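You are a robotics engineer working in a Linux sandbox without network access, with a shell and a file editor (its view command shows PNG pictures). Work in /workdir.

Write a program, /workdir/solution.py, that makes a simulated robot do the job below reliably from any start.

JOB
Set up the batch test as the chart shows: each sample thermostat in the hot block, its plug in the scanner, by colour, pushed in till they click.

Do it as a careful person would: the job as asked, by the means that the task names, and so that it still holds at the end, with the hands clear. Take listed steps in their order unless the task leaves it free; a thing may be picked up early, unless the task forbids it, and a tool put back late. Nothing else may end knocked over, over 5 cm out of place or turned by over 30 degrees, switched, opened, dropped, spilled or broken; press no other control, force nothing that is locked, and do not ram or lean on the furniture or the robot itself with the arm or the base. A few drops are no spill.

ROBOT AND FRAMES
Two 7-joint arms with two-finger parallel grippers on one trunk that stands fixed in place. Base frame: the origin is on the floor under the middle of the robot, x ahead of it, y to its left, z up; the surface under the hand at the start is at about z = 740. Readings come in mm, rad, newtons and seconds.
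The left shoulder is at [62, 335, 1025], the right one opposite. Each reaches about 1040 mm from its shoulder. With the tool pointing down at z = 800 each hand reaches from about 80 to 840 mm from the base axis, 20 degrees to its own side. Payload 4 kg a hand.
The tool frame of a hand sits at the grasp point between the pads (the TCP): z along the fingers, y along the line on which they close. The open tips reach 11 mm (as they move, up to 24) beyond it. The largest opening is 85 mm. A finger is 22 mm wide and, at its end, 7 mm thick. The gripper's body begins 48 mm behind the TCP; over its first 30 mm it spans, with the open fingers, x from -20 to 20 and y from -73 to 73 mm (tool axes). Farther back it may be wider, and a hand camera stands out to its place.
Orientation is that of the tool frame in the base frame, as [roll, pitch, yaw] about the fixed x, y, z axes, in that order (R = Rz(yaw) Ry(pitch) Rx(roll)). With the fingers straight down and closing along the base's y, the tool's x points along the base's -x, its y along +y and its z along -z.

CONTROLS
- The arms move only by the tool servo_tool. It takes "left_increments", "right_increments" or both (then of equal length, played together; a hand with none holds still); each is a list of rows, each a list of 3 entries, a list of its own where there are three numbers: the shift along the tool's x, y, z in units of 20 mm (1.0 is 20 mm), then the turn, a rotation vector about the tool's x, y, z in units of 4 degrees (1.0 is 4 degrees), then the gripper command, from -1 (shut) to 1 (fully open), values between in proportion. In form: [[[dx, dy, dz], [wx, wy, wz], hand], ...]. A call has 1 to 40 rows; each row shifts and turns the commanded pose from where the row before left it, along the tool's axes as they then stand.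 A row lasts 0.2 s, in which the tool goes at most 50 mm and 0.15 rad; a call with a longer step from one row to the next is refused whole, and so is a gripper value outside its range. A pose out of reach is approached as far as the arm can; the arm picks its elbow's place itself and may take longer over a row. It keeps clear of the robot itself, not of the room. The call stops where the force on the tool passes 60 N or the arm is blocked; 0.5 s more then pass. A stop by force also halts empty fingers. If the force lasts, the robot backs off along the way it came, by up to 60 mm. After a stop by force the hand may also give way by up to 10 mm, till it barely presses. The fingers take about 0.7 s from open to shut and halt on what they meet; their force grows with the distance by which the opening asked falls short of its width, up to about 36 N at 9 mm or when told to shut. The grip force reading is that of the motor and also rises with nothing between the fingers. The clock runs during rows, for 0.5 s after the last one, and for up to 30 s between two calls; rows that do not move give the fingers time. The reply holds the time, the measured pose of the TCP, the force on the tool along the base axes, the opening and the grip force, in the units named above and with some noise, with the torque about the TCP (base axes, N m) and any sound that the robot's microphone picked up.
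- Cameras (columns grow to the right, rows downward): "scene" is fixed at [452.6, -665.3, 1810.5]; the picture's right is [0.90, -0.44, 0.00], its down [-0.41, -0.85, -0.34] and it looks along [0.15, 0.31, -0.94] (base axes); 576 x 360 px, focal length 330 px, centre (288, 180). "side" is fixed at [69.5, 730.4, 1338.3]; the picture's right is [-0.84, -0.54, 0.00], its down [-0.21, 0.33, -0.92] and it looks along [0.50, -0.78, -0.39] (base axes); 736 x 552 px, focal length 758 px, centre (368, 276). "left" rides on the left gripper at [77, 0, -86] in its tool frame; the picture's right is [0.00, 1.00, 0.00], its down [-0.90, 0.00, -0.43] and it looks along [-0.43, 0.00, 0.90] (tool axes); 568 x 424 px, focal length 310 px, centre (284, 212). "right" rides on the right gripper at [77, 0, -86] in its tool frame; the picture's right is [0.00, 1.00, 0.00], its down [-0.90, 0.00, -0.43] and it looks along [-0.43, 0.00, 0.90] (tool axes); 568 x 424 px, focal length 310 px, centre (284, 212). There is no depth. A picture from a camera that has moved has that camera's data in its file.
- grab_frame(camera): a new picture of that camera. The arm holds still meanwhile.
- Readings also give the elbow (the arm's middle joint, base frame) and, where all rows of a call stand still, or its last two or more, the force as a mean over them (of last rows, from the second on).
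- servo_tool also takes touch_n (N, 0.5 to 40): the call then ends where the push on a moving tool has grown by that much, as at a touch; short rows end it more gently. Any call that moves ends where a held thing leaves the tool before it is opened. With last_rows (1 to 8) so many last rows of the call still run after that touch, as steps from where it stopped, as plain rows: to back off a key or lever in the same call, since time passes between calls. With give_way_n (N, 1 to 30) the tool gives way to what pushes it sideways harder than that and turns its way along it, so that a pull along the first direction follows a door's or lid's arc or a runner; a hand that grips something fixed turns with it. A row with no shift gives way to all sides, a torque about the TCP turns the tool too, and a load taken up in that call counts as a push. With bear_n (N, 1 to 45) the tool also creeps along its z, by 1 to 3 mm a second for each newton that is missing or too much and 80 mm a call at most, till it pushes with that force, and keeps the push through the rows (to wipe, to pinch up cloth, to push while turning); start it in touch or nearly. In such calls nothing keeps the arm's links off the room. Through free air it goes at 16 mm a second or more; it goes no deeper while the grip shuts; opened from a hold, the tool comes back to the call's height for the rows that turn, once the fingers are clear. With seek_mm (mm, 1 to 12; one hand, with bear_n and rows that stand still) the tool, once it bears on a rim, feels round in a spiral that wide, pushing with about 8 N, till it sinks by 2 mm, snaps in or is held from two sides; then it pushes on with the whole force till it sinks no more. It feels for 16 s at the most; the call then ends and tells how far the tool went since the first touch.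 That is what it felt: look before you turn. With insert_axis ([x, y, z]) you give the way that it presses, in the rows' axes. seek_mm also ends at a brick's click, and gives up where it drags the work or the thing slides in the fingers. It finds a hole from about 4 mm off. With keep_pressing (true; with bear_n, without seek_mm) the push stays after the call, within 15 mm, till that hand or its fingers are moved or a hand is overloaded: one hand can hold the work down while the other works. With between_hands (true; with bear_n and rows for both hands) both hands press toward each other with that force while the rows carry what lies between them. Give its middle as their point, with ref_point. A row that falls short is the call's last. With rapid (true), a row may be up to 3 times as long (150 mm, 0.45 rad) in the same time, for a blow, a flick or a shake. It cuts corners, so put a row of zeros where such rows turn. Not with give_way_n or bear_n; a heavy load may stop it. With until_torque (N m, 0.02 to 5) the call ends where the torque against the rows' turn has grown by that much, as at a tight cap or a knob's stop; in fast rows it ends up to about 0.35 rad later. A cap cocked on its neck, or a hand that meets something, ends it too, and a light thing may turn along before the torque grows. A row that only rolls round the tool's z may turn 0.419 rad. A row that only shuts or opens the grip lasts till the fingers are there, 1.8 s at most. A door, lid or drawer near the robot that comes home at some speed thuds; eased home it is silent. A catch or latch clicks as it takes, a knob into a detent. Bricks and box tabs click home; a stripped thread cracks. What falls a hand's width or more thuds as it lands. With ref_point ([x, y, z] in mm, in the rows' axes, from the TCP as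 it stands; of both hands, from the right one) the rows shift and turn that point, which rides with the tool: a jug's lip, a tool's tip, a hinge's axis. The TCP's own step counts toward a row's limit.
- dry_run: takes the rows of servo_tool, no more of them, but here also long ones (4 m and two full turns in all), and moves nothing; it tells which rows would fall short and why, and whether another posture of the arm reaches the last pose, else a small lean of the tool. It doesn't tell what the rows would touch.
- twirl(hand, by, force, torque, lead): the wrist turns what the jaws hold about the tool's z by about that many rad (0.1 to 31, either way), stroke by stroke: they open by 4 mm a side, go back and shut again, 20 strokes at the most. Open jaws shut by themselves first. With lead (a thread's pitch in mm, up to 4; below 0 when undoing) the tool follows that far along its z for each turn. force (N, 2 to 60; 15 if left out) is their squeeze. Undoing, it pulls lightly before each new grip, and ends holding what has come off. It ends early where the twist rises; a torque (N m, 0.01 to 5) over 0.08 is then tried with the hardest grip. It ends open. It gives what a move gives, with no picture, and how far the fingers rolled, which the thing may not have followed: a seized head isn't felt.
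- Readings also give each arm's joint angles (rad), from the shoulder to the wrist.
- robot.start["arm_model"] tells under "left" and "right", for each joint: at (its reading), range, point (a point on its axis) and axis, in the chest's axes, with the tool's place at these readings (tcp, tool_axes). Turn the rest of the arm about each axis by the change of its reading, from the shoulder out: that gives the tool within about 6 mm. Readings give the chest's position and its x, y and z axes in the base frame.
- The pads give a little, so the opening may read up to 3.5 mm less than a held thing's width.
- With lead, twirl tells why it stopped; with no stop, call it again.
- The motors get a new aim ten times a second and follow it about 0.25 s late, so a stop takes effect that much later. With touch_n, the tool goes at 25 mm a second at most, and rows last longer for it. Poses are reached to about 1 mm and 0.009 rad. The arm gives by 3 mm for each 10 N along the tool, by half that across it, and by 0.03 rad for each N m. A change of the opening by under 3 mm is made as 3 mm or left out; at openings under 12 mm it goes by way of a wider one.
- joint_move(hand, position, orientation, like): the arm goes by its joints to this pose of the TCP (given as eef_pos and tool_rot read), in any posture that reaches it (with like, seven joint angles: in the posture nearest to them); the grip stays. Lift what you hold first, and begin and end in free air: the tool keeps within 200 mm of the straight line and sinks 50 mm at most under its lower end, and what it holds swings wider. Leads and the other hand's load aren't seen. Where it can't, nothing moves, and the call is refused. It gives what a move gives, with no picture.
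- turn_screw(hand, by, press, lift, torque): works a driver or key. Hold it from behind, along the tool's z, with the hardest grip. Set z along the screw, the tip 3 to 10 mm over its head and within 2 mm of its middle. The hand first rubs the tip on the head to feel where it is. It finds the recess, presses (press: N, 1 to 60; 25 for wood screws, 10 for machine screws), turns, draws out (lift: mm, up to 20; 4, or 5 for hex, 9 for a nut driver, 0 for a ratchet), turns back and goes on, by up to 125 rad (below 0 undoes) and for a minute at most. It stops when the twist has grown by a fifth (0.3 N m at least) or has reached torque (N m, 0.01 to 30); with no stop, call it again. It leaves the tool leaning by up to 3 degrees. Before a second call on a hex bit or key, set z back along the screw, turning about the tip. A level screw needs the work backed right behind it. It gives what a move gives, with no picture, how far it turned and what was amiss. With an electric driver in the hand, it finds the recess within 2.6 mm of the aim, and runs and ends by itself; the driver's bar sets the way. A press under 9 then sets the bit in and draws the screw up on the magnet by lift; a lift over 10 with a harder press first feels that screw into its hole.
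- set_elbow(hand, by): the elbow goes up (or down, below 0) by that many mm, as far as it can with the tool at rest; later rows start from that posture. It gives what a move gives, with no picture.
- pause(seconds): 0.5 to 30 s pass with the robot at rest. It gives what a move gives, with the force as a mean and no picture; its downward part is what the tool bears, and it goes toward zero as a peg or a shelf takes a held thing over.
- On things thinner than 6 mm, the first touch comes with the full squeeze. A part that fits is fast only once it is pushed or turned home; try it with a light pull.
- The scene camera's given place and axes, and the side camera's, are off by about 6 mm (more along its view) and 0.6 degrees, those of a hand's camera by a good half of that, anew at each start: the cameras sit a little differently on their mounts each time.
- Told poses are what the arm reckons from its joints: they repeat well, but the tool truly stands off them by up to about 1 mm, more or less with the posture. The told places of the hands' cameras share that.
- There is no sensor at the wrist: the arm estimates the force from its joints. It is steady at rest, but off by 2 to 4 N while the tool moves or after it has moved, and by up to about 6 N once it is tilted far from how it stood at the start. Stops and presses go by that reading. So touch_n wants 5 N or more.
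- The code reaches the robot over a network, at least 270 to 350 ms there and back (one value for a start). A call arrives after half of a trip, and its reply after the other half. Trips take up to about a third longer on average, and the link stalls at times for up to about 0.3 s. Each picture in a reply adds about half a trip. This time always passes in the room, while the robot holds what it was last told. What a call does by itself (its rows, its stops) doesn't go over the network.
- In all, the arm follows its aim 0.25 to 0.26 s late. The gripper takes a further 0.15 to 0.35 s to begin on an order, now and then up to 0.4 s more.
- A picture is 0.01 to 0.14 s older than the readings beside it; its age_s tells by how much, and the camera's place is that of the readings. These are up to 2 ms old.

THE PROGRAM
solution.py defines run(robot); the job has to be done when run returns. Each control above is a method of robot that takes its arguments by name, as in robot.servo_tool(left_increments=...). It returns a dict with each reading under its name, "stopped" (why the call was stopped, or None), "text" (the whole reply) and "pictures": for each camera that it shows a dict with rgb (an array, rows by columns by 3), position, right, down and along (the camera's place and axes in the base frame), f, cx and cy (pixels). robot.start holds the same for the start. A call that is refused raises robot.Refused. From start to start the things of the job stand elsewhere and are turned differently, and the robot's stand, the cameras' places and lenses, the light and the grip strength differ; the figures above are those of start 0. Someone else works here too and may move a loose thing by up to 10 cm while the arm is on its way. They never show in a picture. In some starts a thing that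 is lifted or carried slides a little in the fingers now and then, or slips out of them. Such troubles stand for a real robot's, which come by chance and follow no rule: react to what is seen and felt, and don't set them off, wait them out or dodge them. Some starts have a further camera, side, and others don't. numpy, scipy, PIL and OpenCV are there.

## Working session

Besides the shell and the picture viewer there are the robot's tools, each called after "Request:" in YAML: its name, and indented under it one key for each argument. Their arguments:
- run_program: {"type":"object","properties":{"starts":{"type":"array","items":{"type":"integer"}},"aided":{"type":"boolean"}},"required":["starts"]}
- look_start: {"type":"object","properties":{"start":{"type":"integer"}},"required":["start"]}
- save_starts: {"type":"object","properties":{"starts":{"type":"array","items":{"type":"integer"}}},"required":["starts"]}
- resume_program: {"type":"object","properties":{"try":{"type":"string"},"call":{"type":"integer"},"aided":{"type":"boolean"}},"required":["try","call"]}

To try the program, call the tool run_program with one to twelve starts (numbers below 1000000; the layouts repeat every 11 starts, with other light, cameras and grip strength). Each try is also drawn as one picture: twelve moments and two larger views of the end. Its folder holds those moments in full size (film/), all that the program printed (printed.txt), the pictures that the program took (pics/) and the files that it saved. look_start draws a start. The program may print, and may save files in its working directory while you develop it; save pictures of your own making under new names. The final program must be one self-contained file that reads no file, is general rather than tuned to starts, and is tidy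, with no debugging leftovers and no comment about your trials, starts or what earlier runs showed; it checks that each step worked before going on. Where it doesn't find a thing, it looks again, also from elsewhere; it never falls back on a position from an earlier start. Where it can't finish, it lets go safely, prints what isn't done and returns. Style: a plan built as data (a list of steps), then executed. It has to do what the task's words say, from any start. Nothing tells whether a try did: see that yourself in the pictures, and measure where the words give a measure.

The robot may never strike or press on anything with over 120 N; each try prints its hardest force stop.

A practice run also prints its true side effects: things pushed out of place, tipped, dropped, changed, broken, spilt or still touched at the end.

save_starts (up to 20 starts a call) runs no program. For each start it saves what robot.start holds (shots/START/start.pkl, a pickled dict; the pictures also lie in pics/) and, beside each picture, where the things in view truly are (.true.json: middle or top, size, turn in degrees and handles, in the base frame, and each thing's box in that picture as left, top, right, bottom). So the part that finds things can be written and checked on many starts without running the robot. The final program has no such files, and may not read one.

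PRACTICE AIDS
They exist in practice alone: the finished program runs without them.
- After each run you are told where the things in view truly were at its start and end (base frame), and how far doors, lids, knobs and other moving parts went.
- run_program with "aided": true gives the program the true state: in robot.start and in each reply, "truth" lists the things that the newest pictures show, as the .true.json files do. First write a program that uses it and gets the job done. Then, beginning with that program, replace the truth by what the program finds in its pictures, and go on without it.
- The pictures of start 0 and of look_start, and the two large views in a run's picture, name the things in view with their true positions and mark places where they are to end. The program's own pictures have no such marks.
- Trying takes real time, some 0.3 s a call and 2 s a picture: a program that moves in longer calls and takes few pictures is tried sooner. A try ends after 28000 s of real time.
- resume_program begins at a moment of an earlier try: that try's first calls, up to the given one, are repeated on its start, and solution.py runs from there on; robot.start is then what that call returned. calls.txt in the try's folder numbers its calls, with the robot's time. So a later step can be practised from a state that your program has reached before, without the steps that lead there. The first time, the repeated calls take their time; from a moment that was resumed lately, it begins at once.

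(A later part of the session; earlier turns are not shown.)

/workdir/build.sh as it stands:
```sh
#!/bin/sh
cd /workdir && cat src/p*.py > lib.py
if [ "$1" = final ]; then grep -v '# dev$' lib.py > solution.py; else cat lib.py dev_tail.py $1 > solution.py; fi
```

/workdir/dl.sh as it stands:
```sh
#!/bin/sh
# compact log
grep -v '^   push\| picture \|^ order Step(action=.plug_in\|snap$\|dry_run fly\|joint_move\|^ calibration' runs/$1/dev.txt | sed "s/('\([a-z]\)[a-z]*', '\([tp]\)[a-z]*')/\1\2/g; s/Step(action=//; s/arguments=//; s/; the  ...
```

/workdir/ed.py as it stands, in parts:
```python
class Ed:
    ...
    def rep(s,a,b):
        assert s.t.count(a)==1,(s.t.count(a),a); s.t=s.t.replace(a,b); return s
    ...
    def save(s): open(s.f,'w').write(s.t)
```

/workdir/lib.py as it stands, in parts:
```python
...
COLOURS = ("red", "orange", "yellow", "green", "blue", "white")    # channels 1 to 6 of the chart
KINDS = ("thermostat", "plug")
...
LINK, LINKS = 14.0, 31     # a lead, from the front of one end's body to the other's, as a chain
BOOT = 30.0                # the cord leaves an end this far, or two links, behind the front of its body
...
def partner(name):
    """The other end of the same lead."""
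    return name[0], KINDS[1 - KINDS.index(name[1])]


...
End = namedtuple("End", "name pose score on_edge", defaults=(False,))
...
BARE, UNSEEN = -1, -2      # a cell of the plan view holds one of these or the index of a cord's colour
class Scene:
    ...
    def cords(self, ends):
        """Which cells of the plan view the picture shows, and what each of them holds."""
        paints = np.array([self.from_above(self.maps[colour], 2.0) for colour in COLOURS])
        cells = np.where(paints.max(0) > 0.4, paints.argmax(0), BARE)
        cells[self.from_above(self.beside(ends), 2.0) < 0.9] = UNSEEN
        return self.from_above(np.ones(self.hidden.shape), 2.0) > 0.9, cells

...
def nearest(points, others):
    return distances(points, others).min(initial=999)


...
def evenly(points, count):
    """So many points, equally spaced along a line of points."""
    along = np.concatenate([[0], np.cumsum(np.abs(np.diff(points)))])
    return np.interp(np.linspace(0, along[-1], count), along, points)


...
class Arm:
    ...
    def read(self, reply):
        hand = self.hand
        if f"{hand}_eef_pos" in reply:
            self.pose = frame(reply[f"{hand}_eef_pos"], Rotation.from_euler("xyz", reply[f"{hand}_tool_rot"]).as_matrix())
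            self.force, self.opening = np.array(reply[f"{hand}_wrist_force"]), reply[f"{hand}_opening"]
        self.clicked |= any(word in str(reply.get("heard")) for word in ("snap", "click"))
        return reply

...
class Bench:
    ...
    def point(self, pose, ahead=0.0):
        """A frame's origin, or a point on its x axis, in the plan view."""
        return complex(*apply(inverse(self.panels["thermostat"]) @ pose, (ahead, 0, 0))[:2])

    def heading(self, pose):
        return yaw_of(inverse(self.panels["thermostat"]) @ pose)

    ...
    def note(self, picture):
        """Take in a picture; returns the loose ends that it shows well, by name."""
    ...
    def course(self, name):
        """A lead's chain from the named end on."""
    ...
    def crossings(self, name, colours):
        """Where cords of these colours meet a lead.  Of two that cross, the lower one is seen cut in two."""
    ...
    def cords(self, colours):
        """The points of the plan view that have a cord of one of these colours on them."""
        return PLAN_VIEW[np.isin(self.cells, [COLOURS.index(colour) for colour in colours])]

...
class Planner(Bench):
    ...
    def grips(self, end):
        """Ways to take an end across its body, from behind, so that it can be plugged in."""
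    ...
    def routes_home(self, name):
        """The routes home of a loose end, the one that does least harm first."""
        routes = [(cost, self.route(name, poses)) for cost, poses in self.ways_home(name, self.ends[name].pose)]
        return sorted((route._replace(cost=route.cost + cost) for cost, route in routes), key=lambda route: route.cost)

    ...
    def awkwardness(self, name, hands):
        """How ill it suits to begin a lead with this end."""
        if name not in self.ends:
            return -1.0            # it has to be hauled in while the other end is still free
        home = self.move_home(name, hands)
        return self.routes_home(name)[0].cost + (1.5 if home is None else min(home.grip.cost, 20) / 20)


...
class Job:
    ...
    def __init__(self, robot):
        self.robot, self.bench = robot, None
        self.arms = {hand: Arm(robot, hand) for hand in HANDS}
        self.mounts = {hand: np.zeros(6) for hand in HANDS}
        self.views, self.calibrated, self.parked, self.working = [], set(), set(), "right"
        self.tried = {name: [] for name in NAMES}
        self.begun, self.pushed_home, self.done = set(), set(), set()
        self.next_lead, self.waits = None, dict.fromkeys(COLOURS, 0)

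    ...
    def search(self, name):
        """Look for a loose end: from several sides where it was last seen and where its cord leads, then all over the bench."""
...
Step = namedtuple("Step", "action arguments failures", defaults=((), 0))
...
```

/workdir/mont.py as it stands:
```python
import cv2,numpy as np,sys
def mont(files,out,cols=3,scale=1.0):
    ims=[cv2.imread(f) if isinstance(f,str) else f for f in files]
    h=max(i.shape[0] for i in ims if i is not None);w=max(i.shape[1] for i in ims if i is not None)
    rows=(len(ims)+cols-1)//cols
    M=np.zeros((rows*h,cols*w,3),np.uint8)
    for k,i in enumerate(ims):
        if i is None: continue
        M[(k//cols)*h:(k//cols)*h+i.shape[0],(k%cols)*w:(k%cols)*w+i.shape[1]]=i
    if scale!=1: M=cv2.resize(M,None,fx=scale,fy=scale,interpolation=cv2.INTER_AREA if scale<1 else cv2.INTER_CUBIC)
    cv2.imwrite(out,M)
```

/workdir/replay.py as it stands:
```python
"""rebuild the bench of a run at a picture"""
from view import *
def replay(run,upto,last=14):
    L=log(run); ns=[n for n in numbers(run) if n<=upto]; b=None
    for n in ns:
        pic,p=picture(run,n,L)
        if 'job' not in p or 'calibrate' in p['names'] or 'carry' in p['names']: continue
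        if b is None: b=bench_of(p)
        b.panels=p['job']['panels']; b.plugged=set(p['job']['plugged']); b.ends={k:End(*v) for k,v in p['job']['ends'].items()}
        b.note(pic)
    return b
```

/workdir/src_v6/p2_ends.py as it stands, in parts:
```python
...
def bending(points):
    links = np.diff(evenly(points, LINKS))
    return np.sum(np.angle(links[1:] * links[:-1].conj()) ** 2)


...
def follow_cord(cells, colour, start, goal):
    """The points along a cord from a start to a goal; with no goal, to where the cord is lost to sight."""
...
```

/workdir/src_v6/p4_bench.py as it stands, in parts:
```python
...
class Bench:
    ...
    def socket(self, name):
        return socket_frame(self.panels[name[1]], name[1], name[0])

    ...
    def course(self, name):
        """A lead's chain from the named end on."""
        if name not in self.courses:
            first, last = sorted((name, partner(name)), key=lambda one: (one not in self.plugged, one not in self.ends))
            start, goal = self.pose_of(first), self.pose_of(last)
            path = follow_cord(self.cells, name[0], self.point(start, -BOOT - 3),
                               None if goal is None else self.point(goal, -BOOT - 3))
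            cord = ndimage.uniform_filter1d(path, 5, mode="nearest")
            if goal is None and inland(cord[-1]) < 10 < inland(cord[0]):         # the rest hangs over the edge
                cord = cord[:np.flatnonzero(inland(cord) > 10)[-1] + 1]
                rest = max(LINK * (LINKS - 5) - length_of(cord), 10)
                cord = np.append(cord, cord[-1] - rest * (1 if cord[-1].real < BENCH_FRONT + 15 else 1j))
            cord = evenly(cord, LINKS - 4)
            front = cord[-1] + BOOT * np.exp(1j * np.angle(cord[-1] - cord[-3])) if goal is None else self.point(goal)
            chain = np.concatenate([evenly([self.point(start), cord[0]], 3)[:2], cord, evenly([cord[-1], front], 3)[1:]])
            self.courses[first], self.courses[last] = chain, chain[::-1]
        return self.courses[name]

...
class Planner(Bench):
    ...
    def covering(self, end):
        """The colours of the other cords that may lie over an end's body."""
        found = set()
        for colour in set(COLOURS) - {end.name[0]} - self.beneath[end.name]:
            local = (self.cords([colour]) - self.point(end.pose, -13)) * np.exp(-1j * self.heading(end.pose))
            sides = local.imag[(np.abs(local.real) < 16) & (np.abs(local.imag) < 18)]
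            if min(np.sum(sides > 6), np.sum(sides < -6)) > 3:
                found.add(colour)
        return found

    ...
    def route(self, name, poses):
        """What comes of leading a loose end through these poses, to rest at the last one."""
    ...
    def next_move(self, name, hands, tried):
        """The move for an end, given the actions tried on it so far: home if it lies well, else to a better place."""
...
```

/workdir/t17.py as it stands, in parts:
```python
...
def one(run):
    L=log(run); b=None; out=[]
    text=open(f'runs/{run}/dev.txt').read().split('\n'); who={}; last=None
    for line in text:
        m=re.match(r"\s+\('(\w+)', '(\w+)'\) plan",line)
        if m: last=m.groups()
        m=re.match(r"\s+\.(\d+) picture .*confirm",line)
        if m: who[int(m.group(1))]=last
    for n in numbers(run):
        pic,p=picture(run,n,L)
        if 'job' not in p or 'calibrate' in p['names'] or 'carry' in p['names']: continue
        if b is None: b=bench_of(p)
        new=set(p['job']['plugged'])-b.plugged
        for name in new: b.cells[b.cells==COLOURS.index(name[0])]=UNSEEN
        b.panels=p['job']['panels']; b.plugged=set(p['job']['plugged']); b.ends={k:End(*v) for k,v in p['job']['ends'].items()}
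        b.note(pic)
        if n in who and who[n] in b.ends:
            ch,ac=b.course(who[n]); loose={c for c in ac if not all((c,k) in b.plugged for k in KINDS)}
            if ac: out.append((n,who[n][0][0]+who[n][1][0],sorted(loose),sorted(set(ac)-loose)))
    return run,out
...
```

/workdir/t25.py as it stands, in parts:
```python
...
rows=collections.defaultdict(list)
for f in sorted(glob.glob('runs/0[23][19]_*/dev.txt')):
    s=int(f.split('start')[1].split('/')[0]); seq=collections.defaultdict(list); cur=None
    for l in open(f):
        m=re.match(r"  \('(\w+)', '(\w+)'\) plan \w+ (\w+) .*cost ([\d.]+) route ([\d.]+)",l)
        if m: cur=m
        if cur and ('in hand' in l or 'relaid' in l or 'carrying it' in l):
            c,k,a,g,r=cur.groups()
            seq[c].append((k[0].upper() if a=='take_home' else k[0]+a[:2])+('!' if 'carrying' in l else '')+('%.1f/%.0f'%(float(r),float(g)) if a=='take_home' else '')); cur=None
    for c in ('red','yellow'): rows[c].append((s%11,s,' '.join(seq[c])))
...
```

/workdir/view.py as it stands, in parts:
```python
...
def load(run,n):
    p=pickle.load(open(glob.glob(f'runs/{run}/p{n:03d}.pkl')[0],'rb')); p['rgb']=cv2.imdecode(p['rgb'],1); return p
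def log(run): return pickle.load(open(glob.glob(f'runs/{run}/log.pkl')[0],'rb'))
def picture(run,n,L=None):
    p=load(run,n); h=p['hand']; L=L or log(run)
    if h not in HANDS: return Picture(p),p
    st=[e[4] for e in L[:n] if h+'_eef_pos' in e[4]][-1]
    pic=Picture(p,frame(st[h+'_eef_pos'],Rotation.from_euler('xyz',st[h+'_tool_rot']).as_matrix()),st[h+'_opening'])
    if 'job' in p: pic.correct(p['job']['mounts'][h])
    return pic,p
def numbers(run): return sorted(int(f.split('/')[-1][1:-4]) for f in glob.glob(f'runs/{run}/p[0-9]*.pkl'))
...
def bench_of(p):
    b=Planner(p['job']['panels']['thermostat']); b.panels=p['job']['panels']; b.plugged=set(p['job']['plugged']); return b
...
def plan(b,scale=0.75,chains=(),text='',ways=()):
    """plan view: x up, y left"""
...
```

```bash
cd /workdir && cat > t26.py <<'EOF'
from replay import *
import re,glob
runs=[d[5:] for d in sorted(glob.glob('runs/031_*'))]
ims=[]
for run in runs:
    txt=open(f'runs/{run}/dev.txt').read().split('\n')
    for colour in ('red','yellow'):
        i=next(i for i,l in enumerate(txt) if l.startswith(f" order Step(action='plug_in', arguments=(('{colour}'"))
        first=re.search(r"'(thermostat|plug)'",txt[i]).group(1)
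        n=int([re.match(r"   \.(\d+) picture",l).group(1) for l in txt[:i] if re.match(r"   \.(\d+) picture",l)][-1])
        b=replay(run,n); out=[]
        for kind in KINDS:
            name=(colour,kind)
            if name not in b.ends: continue
            r=b.routes_home(name)[0]; a=r.chain
            out.append('%s %s aw %.2f route %.2f partner->%s self %.0f'%(kind[0],np.round(b.point(b.ends[name].pose)),b.awkwardness(name,['left','right']),r.cost,np.round(a[-1]),nearest(a[-3:],a[:-9])))
        print(int(run[-2:])%11,colour[0],n,first[0],' | '.join(out))
EOF
python t26.py
```

```text
0 r 235 t t (-75+197j) aw 0.25 route 0.18 partner->(-92+156j) self 10 | p (-92+156j) aw 1.15 route 1.13 partner->(-81+180j) self 98
0 y 308 t t (99+209j) aw 0.10 route 0.00 partner->(-48+175j) self 58 | p (-48+175j) aw 1.19 route 1.19 partner->(-95+72j) self 98
1 r 220 p t (-87+186j) aw 0.23 route 0.23 partner->(-89+142j) self 11 | p (-89+142j) aw 0.07 route 0.07 partner->(-90+180j) self 97
1 y 397 t t (-47+306j) aw 0.00 route 0.00 partner->(-52+262j) self 84 | p (-52+262j) aw 1.20 route 1.05 partner->(-122+93j) self 98
2 r 152 t t (-50+195j) aw 0.00 route 0.00 partner->(-51+151j) self 22 | p (-51+151j) aw 0.19 route 0.19 partner->(-61+181j) self 98
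2 y 210 t t (20+233j) aw 0.00 route 0.00 partner->(17+189j) self 95 | p (17+189j) aw 1.89 route 1.84 partner->(-132+73j) self 98
3 r 267 t t (-102+234j) aw 0.72 route 0.65 partner->(-33+118j) self 4 | p (-33+118j) aw 1.23 route 1.23 partner->(-124+183j) self 98
3 y 352 p t (31+233j) aw 1.50 route 0.00 partner->(25+190j) self 97 | p (25+190j) aw 0.95 route 0.95 partner->(-86+97j) self 98
4 r 253 t t (109+195j) aw 1.50 route 0.00 partner->(160+203j) self 98 | p (160+203j) aw 2.78 route 2.38 partner->(-30+144j) self 98
4 y 451 t t (18+322j) aw 0.00 route 0.00 partner->(9+279j) self 96 | p (9+279j) aw 1.18 route 1.18 partner->(-114+93j) self 98
5 r 159 p t (-88+173j) aw 0.52 route 0.52 partner->(-83+129j) self 5 | p (-83+129j) aw 0.05 route 0.05 partner->(-88+173j) self 96
5 y 299 t t (110+235j) aw 0.00 route 0.00 partner->(118+191j) self 98 | p (118+191j) aw 3.37 route 1.87 partner->(-103+74j) self 98
6 r 185 t t (88+257j) aw 0.25 route 0.25 partner->(108+217j) self 99 | p (108+217j) aw 3.53 route 3.48 partner->(-65+154j) self 99
6 y 248 t t (3+246j) aw 0.00 route 0.00 partner->(28+209j) self 98 | p (28+209j) aw 1.58 route 0.88 partner->(-91+98j) self 98
7 r 233 t t (-47+200j) aw 0.96 route 0.96 partner->(-37+157j) self 28 | p (-37+157j) aw 1.60 route 1.60 partner->(-67+175j) self 98
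7 y 200 t t (-113+188j) aw 0.00 route 0.00 partner->(-106+144j) self 40 | p (-106+144j) aw 1.59 route 1.54 partner->(-167+67j) self 98
8 r 293 t t (56+210j) aw 0.12 route 0.00 partner->(-44+152j) self 17 | p (-44+152j) aw 1.17 route 1.12 partner->(-58+145j) self 98
8 y 444 t t (9+318j) aw 0.12 route 0.00 partner->(7+273j) self 98 | p (7+273j) aw 1.15 route 1.15 partner->(-110+93j) self 98
9 r 319 t t (63+211j) aw 0.19 route 0.19 partner->(-65+134j) self 11 | p (-65+134j) aw 1.45 route 1.45 partner->(-45+153j) self 100
9 y 432 t t (-62+326j) aw 0.00 route 0.00 partner->(-37+290j) self 98 | p (-37+290j) aw 1.75 route 1.75 partner->(-135+92j) self 98
10 r 266 t t (154+219j) aw 0.00 route 0.00 partner->(151+175j) self 100 | p (151+175j) aw 2.53 route 2.09 partner->(37+174j) self 101
10 y 381 t t (-1+320j) aw 0.00 route 0.00 partner->(-10+277j) self 95 | p (-10+277j) aw 1.20 route 1.15 partner->(-119+92j) self 98
```

```bash
cd /workdir && sed -n 195,324p src/p2_ends.py; sed -n 30,60p view.py
```

```text
    def find_ends(self, names):
        """Those of the named ends that lie on the bench in this picture, by name."""
        ends = {}
        for _ in range(2):         # the second round parts ends of one colour that touch each other
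            free = self.beside(ends.values())
            spots = {colour: self.painted_spots(self.maps[colour] * free) for colour in {name[0] for name in names}}
            fits = [self.fit_any_way_up(name, spot) for name in names for spot in spots[name[0]]]
            for end in sorted(fits, key=lambda end: -end.score):
                gaps = [np.linalg.norm(apply(other.pose, (-8, 0, 0)) - apply(end.pose, (-8, 0, 0))) for other in ends.values()]
                if end.score > 0.42 and end.name not in ends and min(gaps, default=99) > 12:
                    ends[end.name] = end
            names = [name for name in names if name not in ends and partner(name) in ends]
        return ends


# ----------------------------------------------------------------------------- the cords

def cell_at(points):
    """Flat indices of the cells that points of the plan view lie in."""
    offsets = (np.asarray(points) - PLAN_VIEW[0, 0]) / CELL
    return np.ravel_multi_index(np.rint([offsets.imag, offsets.real]).astype(int), PLAN_VIEW.shape, mode="clip")


def neighbouring_cells():
    index = np.arange(PLAN_VIEW.size, dtype=np.int32).reshape(PLAN_VIEW.shape)
    pairs = ((index[:-1], index[1:]), (index[:, :-1], index[:, 1:]),
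             (index[:-1, :-1], index[1:, 1:]), (index[:-1, 1:], index[1:, :-1]))
    a, b = (np.concatenate([pair[k].ravel() for pair in pairs]) for k in (0, 1))
    return a, b, np.abs(PLAN_VIEW.flat[a] - PLAN_VIEW.flat[b])


NEIGHBOURS = neighbouring_cells()


def distances(points, others):
    """How far each of some points of the plan view is from the nearest of some others."""
    return np.abs(np.subtract.outer(np.ravel(points), np.ravel(others))).min(1, initial=999)


def nearest(points, others):
    return distances(points, others).min(initial=999)


def length_of(points):
    return np.abs(np.diff(points)).sum()


def evenly(points, count):
    """So many points, equally spaced along a line of points."""
    along = np.concatenate([[0], np.cumsum(np.abs(np.diff(points)))])
    return np.interp(np.linspace(0, along[-1], count), along, points)


def bending(points):
    links = np.diff(evenly(points, LINKS))
    return np.sum(np.angle(links[1:] * links[:-1].conj()) ** 2)


def cheapest_ways(cost, origin):
    """What it costs to get to each cell from a point, and a function that gives the way to a point."""
    a, b, length = NEIGHBOURS
    graph = sparse.csr_matrix(((cost[a] + cost[b]) * length / 2, (a, b)), shape=(cost.size, cost.size))
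    totals, previous = dijkstra(graph, directed=False, indices=cell_at(origin), return_predecessors=True)

    def way_to(point):
        way = [cell_at(point)]
        while previous[way[-1]] >= 0:
            way.append(previous[way[-1]])
        return PLAN_VIEW.flat[way[::-1]]

    return totals, way_to


def follow_cord(cells, colour, start, goal):
    """The points along a cord from a start to a goal; with no goal, to where the cord is lost to sight."""
    def farthest(points, origin):
        return points[np.abs(points - origin).argmax()]

    pieces = ndimage.label(cells == COLOURS.index(colour), np.ones((3, 3)))[0].ravel()
    own = (pieces > 0) & (np.bincount(pieces)[pieces] > 8)
    cost = np.select([own, cells.ravel() == BARE], [0.15, 30.0], 4.0)
    totals, way_to = cheapest_ways(cost, start)
    joined = PLAN_VIEW.ravel()[own & (totals < 700)]
    joined = np.append(joined[distances(joined, [start] if goal is None else [start, goal]) > 30], start)
    direct = way_to(farthest(joined, start) if goal is None else goal)
    aside = distances(joined, direct)
    if length_of(direct) > 0.72 * LINK * LINKS or np.sum(aside > 12) < 12 or (goal is None and inland(direct[-1]) < 10):
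        return direct
    # That was a short cut where the cord crosses or touches itself: go out to the far bend and back by the other strand.
    out = direct if goal is None else way_to(joined[aside.argmax()])
    cost[cell_at(joined[(distances(joined, out[:-5]) < 4) & ((aside > 5) | (goal is None))])] = 3.0
    back = cheapest_ways(cost, out[-1])[1](farthest(joined[aside > 5], out[-1]) if goal is None else goal)
    way = evenly(np.append(out, back), 240)
    crossings = np.argwhere(np.triu(np.abs(np.subtract.outer(way, way)) < 2.5, 30))
    return min([way] + [np.concatenate([way[:i], way[i:j][::-1], way[j:]]) for i, j in crossings], key=bending)


def off_boxes(point):
    """The nearest point of the plan view that is not under the boxes."""
    left, right = BOXES["thermostat"].half_width, -BOX_SPACING - BOXES["plug"].half_width
    if point.real < 0 or not right < point.imag < left:
        return point
    return point + min(-point.real, 1j * (left - point.imag), 1j * (right - point.imag), key=abs)


def inland(point):
    """How far a point of the plan view is from the bench's edges; below 0 beyond them."""
    return np.minimum(np.real(point) - BENCH_FRONT, np.imag(point) - BENCH_RIGHT)


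def drag(chain, way, anchored):
    """The shapes that a chain takes on the bench while its first point is led along a way.

    Its last point is heavy: it follows only once the chain is taut, and never if it is anchored."""
    def led(points, first):
        shape = [complex(first)]
        for follower in points[1:]:
            pull = shape[-1] - follower
            shape.append(off_boxes(shape[-1] - pull * link / abs(pull)) if abs(pull) > link else follower)
        return shape

    link, shapes = max(LINK, np.median(np.abs(np.diff(chain)))), [[complex(point) for point in chain]]
    for point in way:
        shape, tail = shapes[-1], shapes[-1][-1]
        for _ in range(4):
            shape = led(led(shape[::-1], tail)[::-1], point)
        shapes.append(shape[:-1] + [tail] if anchored or abs(shape[-1] - tail) < 7 else shape)
    return np.array(shapes)


    im=PAINT[b.cells].transpose(1,0,2)[::-1,::-1].copy()
    k=2; im=cv2.resize(im,None,fx=k,fy=k,interpolation=cv2.INTER_NEAREST)
    def px(z):
        z=np.asarray(z); o=(PLAN_VIEW[-1,-1]-z)/CELL; return (np.stack([o.imag+.5,o.real+.5],-1)*k*16).astype(np.int32)
    def line(z,c,closed=False,t=1): cv2.polylines(im,[px(z)],closed,tuple(int(v) for v in c),t,cv2.LINE_AA,4)
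    for kind in KINDS:
        bx=BOXES[kind]; o=b.point(b.panels[kind]); line(o+np.array([-1j*bx.half_width,1j*bx.half_width,bx.depth+1j*bx.half_width,bx.depth-1j*bx.half_width]),(0,0,0),True,2)
    for name in NAMES:
        pose=b.pose_of(name)
        if pose is None: continue
        s=SHAPES[name[1]]; z=b.point(pose)+np.exp(1j*b.heading(pose))*np.array([-s.length-.5j*s.width,-.5j*s.width,s.nose,.5j*s.width,-s.length+.5j*s.width])
        cv2.fillPoly(im,[px(z)],tuple(int(v) for v in PAINT[COLOURS.index(name[0])]),cv2.LINE_AA,4); line(z,(0,0,0) if name[1]=='plug' else (200,200,200),True,2)
    for c,ch in chains:
        for q in px(ch): cv2.circle(im,tuple(int(v) for v in q),3*16,tuple(int(v) for v in PAINT[COLOURS.index(c)]),1,cv2.LINE_AA,4)
    for w in ways: line(w,(255,0,255),False,1)
    im=cv2.resize(im,None,fx=scale/2*1,fy=scale/2*1,interpolation=cv2.INTER_AREA)
    cv2.putText(im,text,(5,14),0,.45,(255,255,255)); return im
if __name__=='__main__':
    run=sys.argv[1]; out=[]; L=log(run)
    for n in [int(a) for a in sys.argv[2:] if a.isdigit()]:
        pic,p=picture(run,n,L)
        if '--raw' in sys.argv: im=pic.rgb[...,::-1].astype(np.uint8).copy()
        else:
            b=bench_of(p); b.note(pic); im=draw(pic,b.ends.values())
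        if '--crop' in sys.argv: im=cv2.resize(im[130:342,142:426],None,fx=2,fy=2,interpolation=cv2.INTER_CUBIC)
        cv2.putText(im,'%d %s'%(n,p['names'][1]),(5,15),0,.5,(255,255,255)); out.append(im)
    mont(out,'v/a.png',3 if len(out)!=4 else 2)
```

```bash
cd /workdir && cat > t27.py <<'EOF'
from view import *
import re,glob,multiprocessing as mp
def one(run):
    txt=open(f'runs/{run}/dev.txt').read().split('\n'); L=log(run)
    events={}; cur=None; last=None
    for l in txt:
        m=re.match(r"  \('(\w+)', '(\w+)'\) plan \w+ (\w+) .*cost ([\d.]+) route ([\d.]+)",l)
        if m: cur=m
        p=re.match(r"   \.(\d+) picture",l)
        if p and 'confirm' in l: last=int(p.group(1))
        if cur and cur.group(3)=='take_home' and ('in hand' in l or 'carrying it' in l):
            events[last]=((cur.group(1),cur.group(2)),'carrying' in l,float(cur.group(4))); cur=None
    b=None; out=[]
    for n in numbers(run):
        pic,p=picture(run,n,L)
        if 'job' not in p or 'calibrate' in p['names'] or 'carry' in p['names']: continue
        if b is None: b=bench_of(p)
        new=set(p['job']['plugged'])-b.plugged
        b.panels=p['job']['panels']; b.plugged=set(p['job']['plugged']); b.ends={k:End(*v) for k,v in p['job']['ends'].items()}
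        for name in new: b.cells[b.cells==COLOURS.index(name[0])]=UNSEEN
        b.note(pic)
        if n in events and events[n][0] in b.ends:
            name,snag,cost=events[n]
            out.append((run,n,name,snag,cost,b.course(name),{c:b.cords([c]) for c in COLOURS},b.point(b.ends[name].pose),b.heading(b.ends[name].pose),set(b.plugged),[tuple(c) for c in b.crossings(name,COLOURS)]))
    return out
if __name__=='__main__':
    runs=[d[5:] for d in sorted(glob.glob('runs/0[23][19]_*')) ]
    with mp.Pool(4) as pool: res=sum(pool.map(one,runs),[])
    pickle.dump(res,open('v/grips.pkl','wb')); print(len(res))
EOF
nproc; time python t27.py
```

```text
2
404
real	3m55.688s
user	7m28.661s
sys	0m12.141s
```

```bash
cd /workdir && cat > t28.py <<'EOF'
from view import *
res=pickle.load(open('v/grips.pkl','rb'))
for run,n,name,snag,cost,chain,cords,pt,hd,plugged,cross in res:
    line=evenly(chain,200)
    head=np.append(evenly([pt+10*np.exp(1j*hd),pt],5),line[:int(200*50/420)])
    own=nearest(head,line[int(200*120/420):])
    d=np.abs(np.subtract.outer(line,line)); i,j=np.triu_indices(200,40); k=d[i,j].argmin()
    selfx=(i[k]*2.1,j[k]*2.1) if d[i,j][k]<3 else None
    oth={c:round(nearest(head,v)) for c,v in cords.items() if c!=name[0] and nearest(head,v)<4}
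    top=[(round(s*420),c) for s,c,t in cross if t and s<0.25]
    if snag or own<15 or (selfx and selfx[0]<120) or top: print(run[:3],run[-2:],n,name[0][0]+name[1][0],'SNAG' if snag else '    ',cost,'own %.0f'%own,selfx and np.round(selfx),'top',top,'touch',oth,'2nd' if partner(name) in plugged else '')
EOF
python t28.py
```

```text
021 33 435 yp      0.0 own 8 None top [] touch {} 2nd
021 34 302 rp      8.2 own 0 [ 59. 344.] top [] touch {} 
021 35 284 rp      0.0 own 35 [101. 250.] top [] touch {} 2nd
021 36 430 rp SNAG 8.8 own 4 None top [] touch {} 2nd
021 37 263 rt      0.0 own 13 [130. 307.] top [] touch {} 
021 37 483 wt      3.8 own 4 [ 50. 277.] top [] touch {} 2nd
021 38 276 wt      12.8 own 33 [ 90. 359.] top [] touch {} 
021 39 366 gp      0.0 own 6 [ 55. 330.] top [] touch {} 
021 41 338 rp      10.5 own 1 [126. 216.] top [] touch {} 2nd
021 42 295 rp      8.2 own 1 [ 29. 300.] top [] touch {} 2nd
029 44 342 yp      0.2 own 7 None top [] touch {} 2nd
029 46 183 rp      0.0 own 34 [101. 252.] top [] touch {} 2nd
029 47 313 rp SNAG 13.2 own 4 None top [] touch {} 2nd
029 48 349 rt      1.5 own 11 None top [] touch {} 
029 48 454 wt      3.5 own 4 [ 50. 273.] top [] touch {} 2nd
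029 50 368 gp      0.0 own 5 [ 57. 330.] top [] touch {} 
029 51 276 rp      2.8 own 10 None top [] touch {} 2nd
029 52 299 rp      10.8 own 0 [ 74. 277.] top [] touch {} 2nd
029 53 290 rp      6.2 own 1 [ 38. 298.] top [] touch {} 2nd
031 55 399 yt SNAG 4.0 own 70 [176. 334.] top [] touch {} 
031 57 186 rp      0.0 own 33 [ 92. 269.] top [] touch {} 2nd
031 58 298 rp SNAG 10.8 own 5 None top [] touch {} 2nd
031 58 319 rp      1.5 own 10 [ 0. 99.] top [] touch {'blue': 4} 2nd
031 59 370 wt      4.8 own 4 [ 50. 277.] top [] touch {} 2nd
031 61 364 gp      0.0 own 5 [ 55. 330.] top [] touch {} 
031 62 287 rp SNAG 13.0 own 13 None top [] touch {} 2nd
031 62 327 rp      8.5 own 10 [162. 248.] top [] touch {} 2nd
031 63 324 rp      10.5 own 1 [132. 216.] top [] touch {} 2nd
031 64 240 gp      3.5 own 21 [109. 315.] top [] touch {} 
031 64 351 rp SNAG 13.5 own 0 [ 17. 330.] top [] touch {} 2nd
031 64 370 rp      1.5 own 22 [ 2. 86.] top [] touch {} 2nd
```

```bash
cd /workdir && cat > e1.py <<'EOF'
from ed import Ed
e=Ed('p4_bench.py')
e.rep('''        """The colours of the other cords that may lie over an end's body."""
        found = set()
''','''        """The colours of the cords that may lie over an end.  Its own one does, where it comes by from a socket."""
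        found = set()
        if partner(end.name) in self.plugged:
            line = evenly(self.course(end.name), 140)
            found |= {end.name[0]} if nearest(line[:17], line[40:]) < 15 else set()
''')
e.save()
EOF
python e1.py; ./build.sh; cat > t29.py <<'EOF'
from replay import *
ims=[]
for run,n in (('031_start58',298),('031_start62',269),('031_start64',351),('031_start63',324),('029_start47',313),('029_start44',342)):
    b=replay(run,n); name=('red','plug') if '44' not in run else ('yellow','plug')
    m=b.next_move(name,['left','right'] if run[-2:] in('62','64') else ['right','left'],[])
    print(run,b.covering(b.ends[name]),m.action,m.hand,round(m.grip.cost,1),round(m.route.cost,2))
    im=plan(b,1.3,chains=[(name[0],m.route.chain)],text=run,ways=[np.array([b.point(p) for p in m.route.poses]),b.course(name)])
    h,w=im.shape[:2]; ims.append(im[int(h*.35):,int(w*.12):int(w*.55)])
mont(ims,'v/a.png',3)
EOF
python t29.py
```

```text
031_start58 {'red'} draw right 0.5 1.12
031_start62 {'red'} draw left 1.4 2.24
031_start64 {'red'} draw left 0.6 0.57
031_start63 {'red'} draw right 0.4 0.85
029_start47 {'red'} draw right 0.4 1.09
029_start44 {'yellow'} draw right 0.5 1.26
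```

View /workdir/v/a.png

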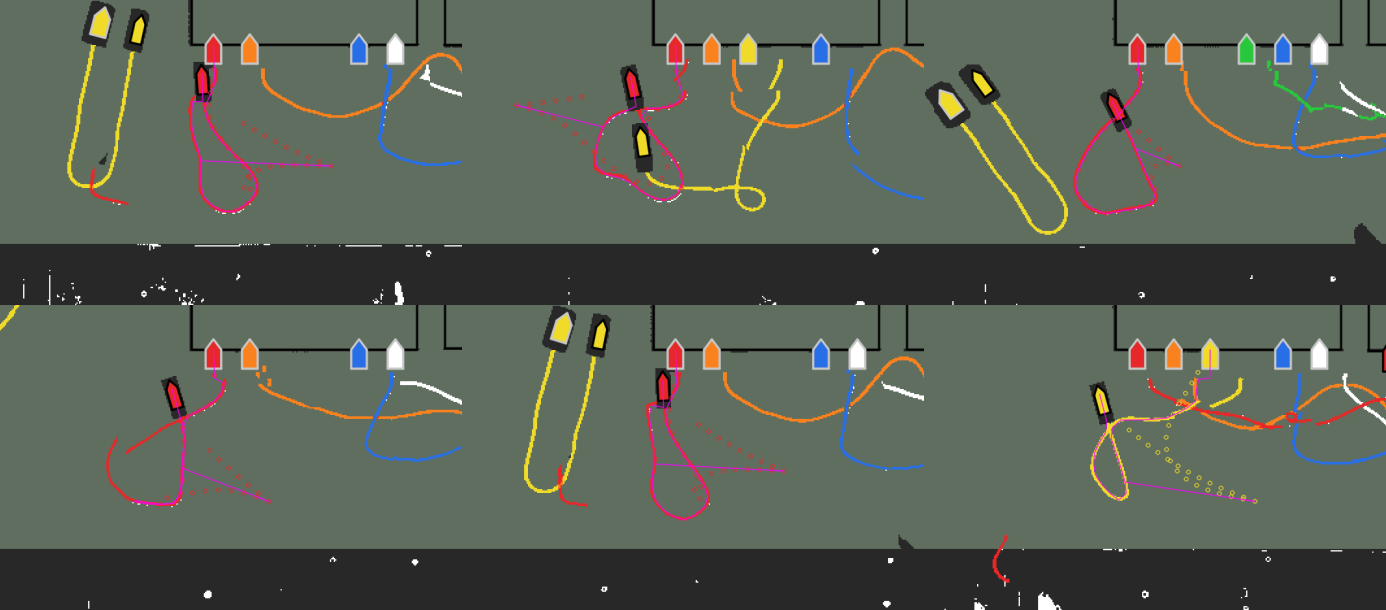

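```bash
cd /workdir && cat > e1.py <<'EOF'
from ed import Ed
e=Ed('p2_ends.py')
e.rep('''    links = np.diff(evenly(points, LINKS))
''','''    links = np.diff(evenly(points, 2 * LINKS))
''')
e.rep('''def follow_cord(cells, colour, start, goal):
    """The points along a cord from a start to a goal; with no goal, to where the cord is lost to sight."""
''','''def follow_cord(cells, colour, start, goal, fronts):
    """The points along a cord from a start to a goal; with no goal, to where the cord is lost to sight.

    Where it meets itself, the way is taken that bends least, reckoned from the fronts of its ends."""
''')
e.rep('''    crossings = np.argwhere(np.triu(np.abs(np.subtract.outer(way, way)) < 2.5, 30))
    return min([way] + [np.concatenate([way[:i], way[i:j][::-1], way[j:]]) for i, j in crossings], key=bending)
''','''    crossings = np.argwhere(np.triu(np.abs(np.subtract.outer(way, way)) < 2.5, 30))
    ways = [way] + [np.concatenate([way[:i], way[i:j][::-1], way[j:]]) for i, j in crossings]
    return min(ways, key=lambda way: bending(np.concatenate([fronts[:1], way, fronts[1:]])))
''')
e.save()
e=Ed('p4_bench.py')
e.rep('''            path = follow_cord(self.cells, name[0], self.point(start, -BOOT - 3),
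                               None if goal is None else self.point(goal, -BOOT - 3))
''','''            path = follow_cord(self.cells, name[0], self.point(start, -BOOT - 3),
                               None if goal is None else self.point(goal, -BOOT - 3),
                               [self.point(pose) for pose in (start, goal) if pose is not None])
''')
e.save()
EOF
python e1.py; ./build.sh; python t29.py
```

```text
031_start58 {'red'} draw right 0.8 0.69
031_start62 {'red'} draw left 1.4 2.24
031_start64 {'red'} draw left 0.6 0.57
031_start63 {'red'} draw right 0.4 0.85
029_start47 {'red'} draw right 0.7 0.86
029_start44 {'yellow'} draw right 0.5 1.26
```

View /workdir/v/a.png

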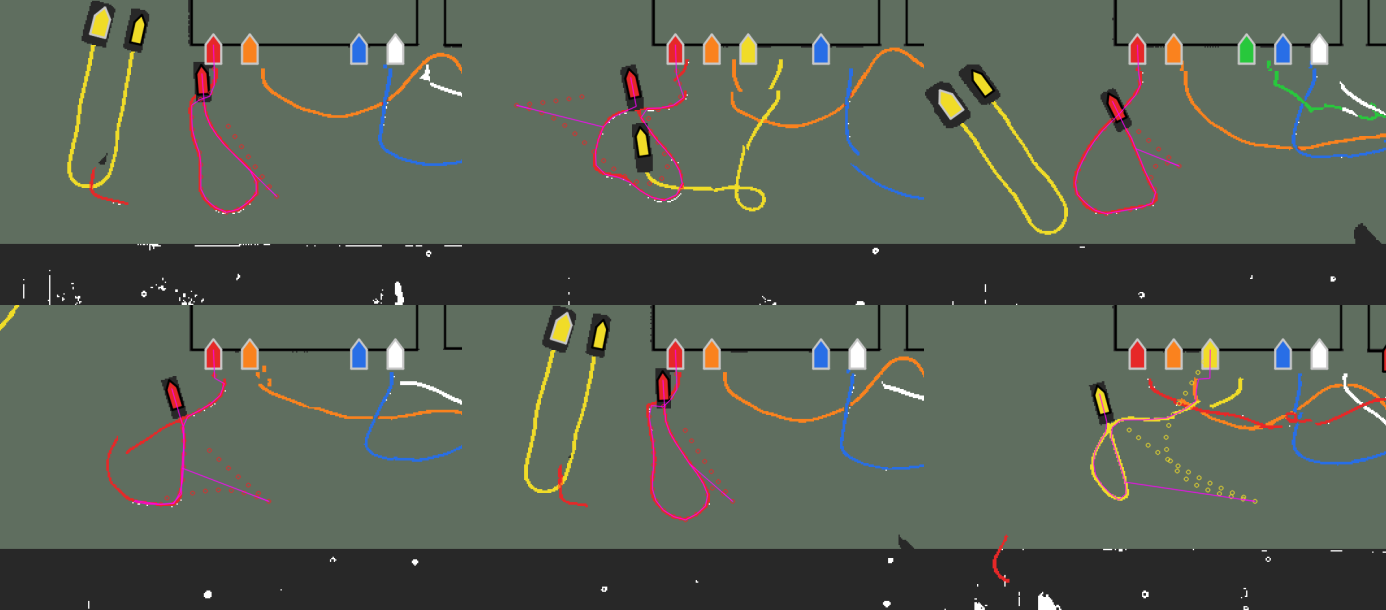

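```bash
cd /workdir && cat > t30.py <<'EOF'
from replay import *
b=replay('031_start62',269); name=('red','plug')
print(np.round(b.course(name)))
m=b.next_move(name,['left','right'],[]); print(np.round(m.route.chain))
b=replay('029_start44',342); print(np.round(b.course(('yellow','plug'))))
EOF
python t30.py;  python view.py 031_start62 269 --raw
```

```text
[ -38.+157.j  -54.+153.j  -71.+150.j  -77.+164.j  -84.+178.j  -95.+188.j -109.+194.j -124.+197.j -139.+196.j -150.+186.j -153.+171.j -159.+157.j -168.+146.j -176.+132.j
 -180.+118.j -173.+104.j -160. +97.j -146.+100.j -132.+108.j -120.+117.j -109.+127.j  -97.+136.j  -84.+145.j  -74.+137.j  -73.+122.j  -70.+107.j  -61. +95.j  -48.+100.j
  -34.+104.j  -17.+104.j    0.+105.j]
[ -60.+213.j  -63.+228.j  -65.+243.j  -67.+258.j  -69.+273.j  -70.+288.j  -74.+274.j  -79.+259.j  -85.+245.j  -93.+233.j -103.+221.j -113.+210.j -124.+199.j -134.+188.j
 -143.+176.j -152.+164.j -158.+150.j -160.+135.j -154.+121.j -141.+114.j -126.+118.j -113.+125.j -100.+133.j  -85.+136.j  -75.+125.j  -70.+110.j  -60. +99.j  -45.+100.j
  -30.+104.j  -15.+104.j    0.+105.j]
[ -51.+149.j  -67.+144.j  -83.+140.j  -96.+142.j -107.+149.j -119.+155.j -132.+156.j -145.+153.j -156.+146.j -165.+137.j -173.+127.j -166.+118.j -153.+119.j -140.+123.j
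 -128.+127.j -115.+131.j -103.+135.j  -90.+134.j  -81.+124.j  -81.+111.j  -81. +98.j  -80. +85.j  -79. +71.j  -74. +60.j  -67. +48.j  -60. +38.j  -46. +37.j  -34. +34.j
  -33. +21.j  -16. +21.j    0. +21.j]
```

```bash
cd /workdir && sed -i 's/np.abs(np.subtract.outer(way, way)) < 2.5, 30/np.abs(np.subtract.outer(way, way)) < 9, 30/' src/p2_ends.py && ./build.sh && python t30.py && python t29.py && cat > t31.py <<'EOF'
from view import *
import time
res=pickle.load(open('v/grips.pkl','rb')); print(len(res))
EOF
```

```text
[ -38.+157.j  -55.+153.j  -72.+149.j  -86.+144.j  -99.+135.j -111.+125.j -123.+115.j -135.+106.j -149. +99.j -165. +98.j -176.+108.j -179.+123.j -174.+138.j -165.+150.j
 -155.+163.j -152.+178.j -145.+192.j -131.+197.j -116.+195.j -101.+191.j  -88.+182.j  -79.+169.j  -73.+155.j  -74.+139.j  -73.+124.j  -70.+109.j  -62. +96.j  -48. +99.j
  -34.+104.j  -17.+104.j    0.+105.j]
[-101. +93.j -109. +79.j -117. +66.j -125. +53.j -132. +39.j -140. +25.j -136. +40.j -134. +56.j -136. +71.j -145. +84.j -156. +94.j -166.+106.j -171.+121.j -169.+136.j
 -162.+150.j -157.+165.j -150.+179.j -139.+190.j -124.+194.j -109.+192.j  -95.+185.j  -84.+174.j  -77.+160.j  -74.+145.j  -73.+129.j  -71.+114.j  -62.+101.j  -46.+100.j
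  -31.+103.j  -16.+104.j    0.+105.j]
[ -51.+149.j  -67.+144.j  -83.+140.j  -96.+137.j -109.+133.j -122.+129.j -134.+125.j -147.+121.j -160.+118.j -172.+121.j -169.+133.j -160.+143.j -149.+151.j -137.+155.j
 -124.+155.j -111.+151.j -100.+144.j  -91.+135.j  -82.+125.j  -81.+112.j  -81. +99.j  -80. +86.j  -79. +72.j  -74. +60.j  -68. +49.j  -60. +38.j  -47. +37.j  -34. +35.j
  -33. +21.j  -16. +21.j    0. +21.j]
031_start58 {'red'} draw right 0.8 0.69
031_start62 {'red'} draw left 3.9 2.55
031_start64 {'red'} draw left 0.6 0.57
031_start63 {'red'} draw right 0.4 0.85
029_start47 {'red'} draw right 0.7 0.83
029_start44 {'yellow'} draw right 0.4 1.17
```

View /workdir/v/a.png

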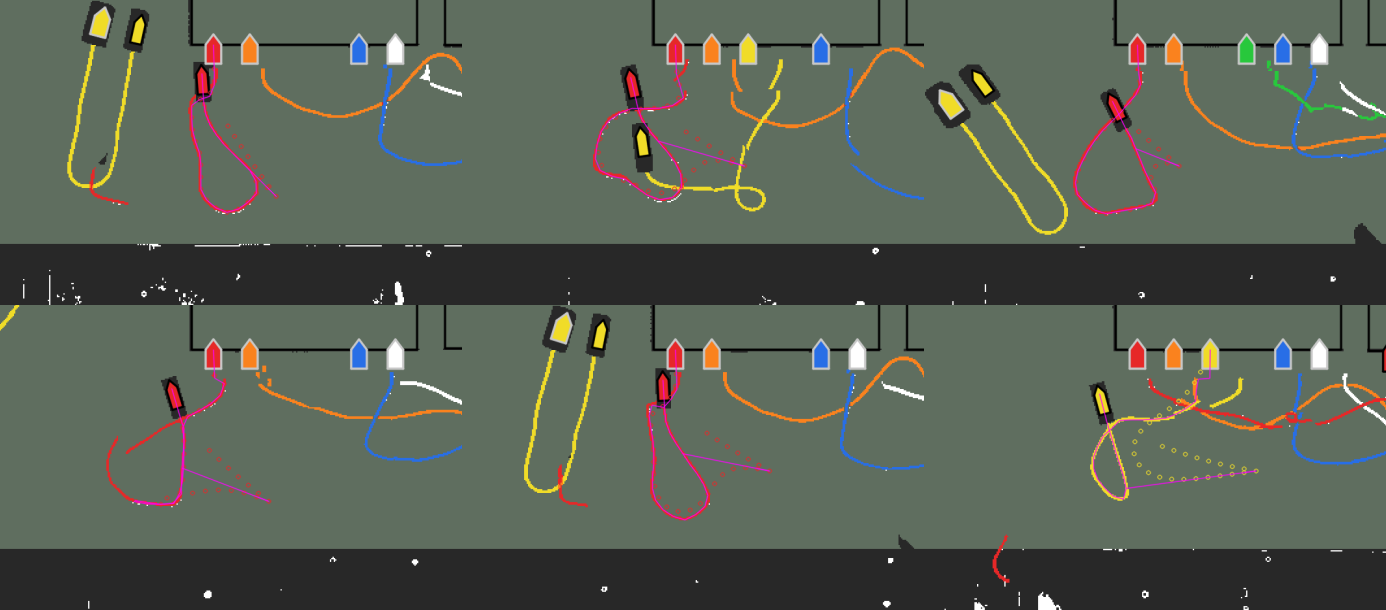

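```bash
cd /workdir && cp -r src src_v7 && ./build.sh && wc -l src/*.py solution.py && cat st.sh
```

```text
   154 src/p0_head.py
   232 src/p1_vision.py
   327 src/p2_ends.py
   126 src/p3_arm.py
   503 src/p4_bench.py
   553 src/p5_job.py
  1961 solution.py
  3856 total
#!/bin/sh
# moves that were not plain, and troubles
for r in "$@"; do echo "== $r"; ./dl.sh $r 150 | grep -v "^ depths\|^ marks\|^ order\|^ pins {[^{]*} 0$\|pick_up\|in hand\|relaid None\|twelve\|opening \(27\|32\) cost [0-3]\.[0-9] route 0" | sed 's/ plan / /; s/right/R/; s/left/L/; s/heading/hd/; s/take_home/home/; s/opening/op/; s/ z [0-9]*$//; s/ home \(.*route [0-9.]*\).*/ home \1/' | uniq -c | sed 's/^ *1 //'; done
```

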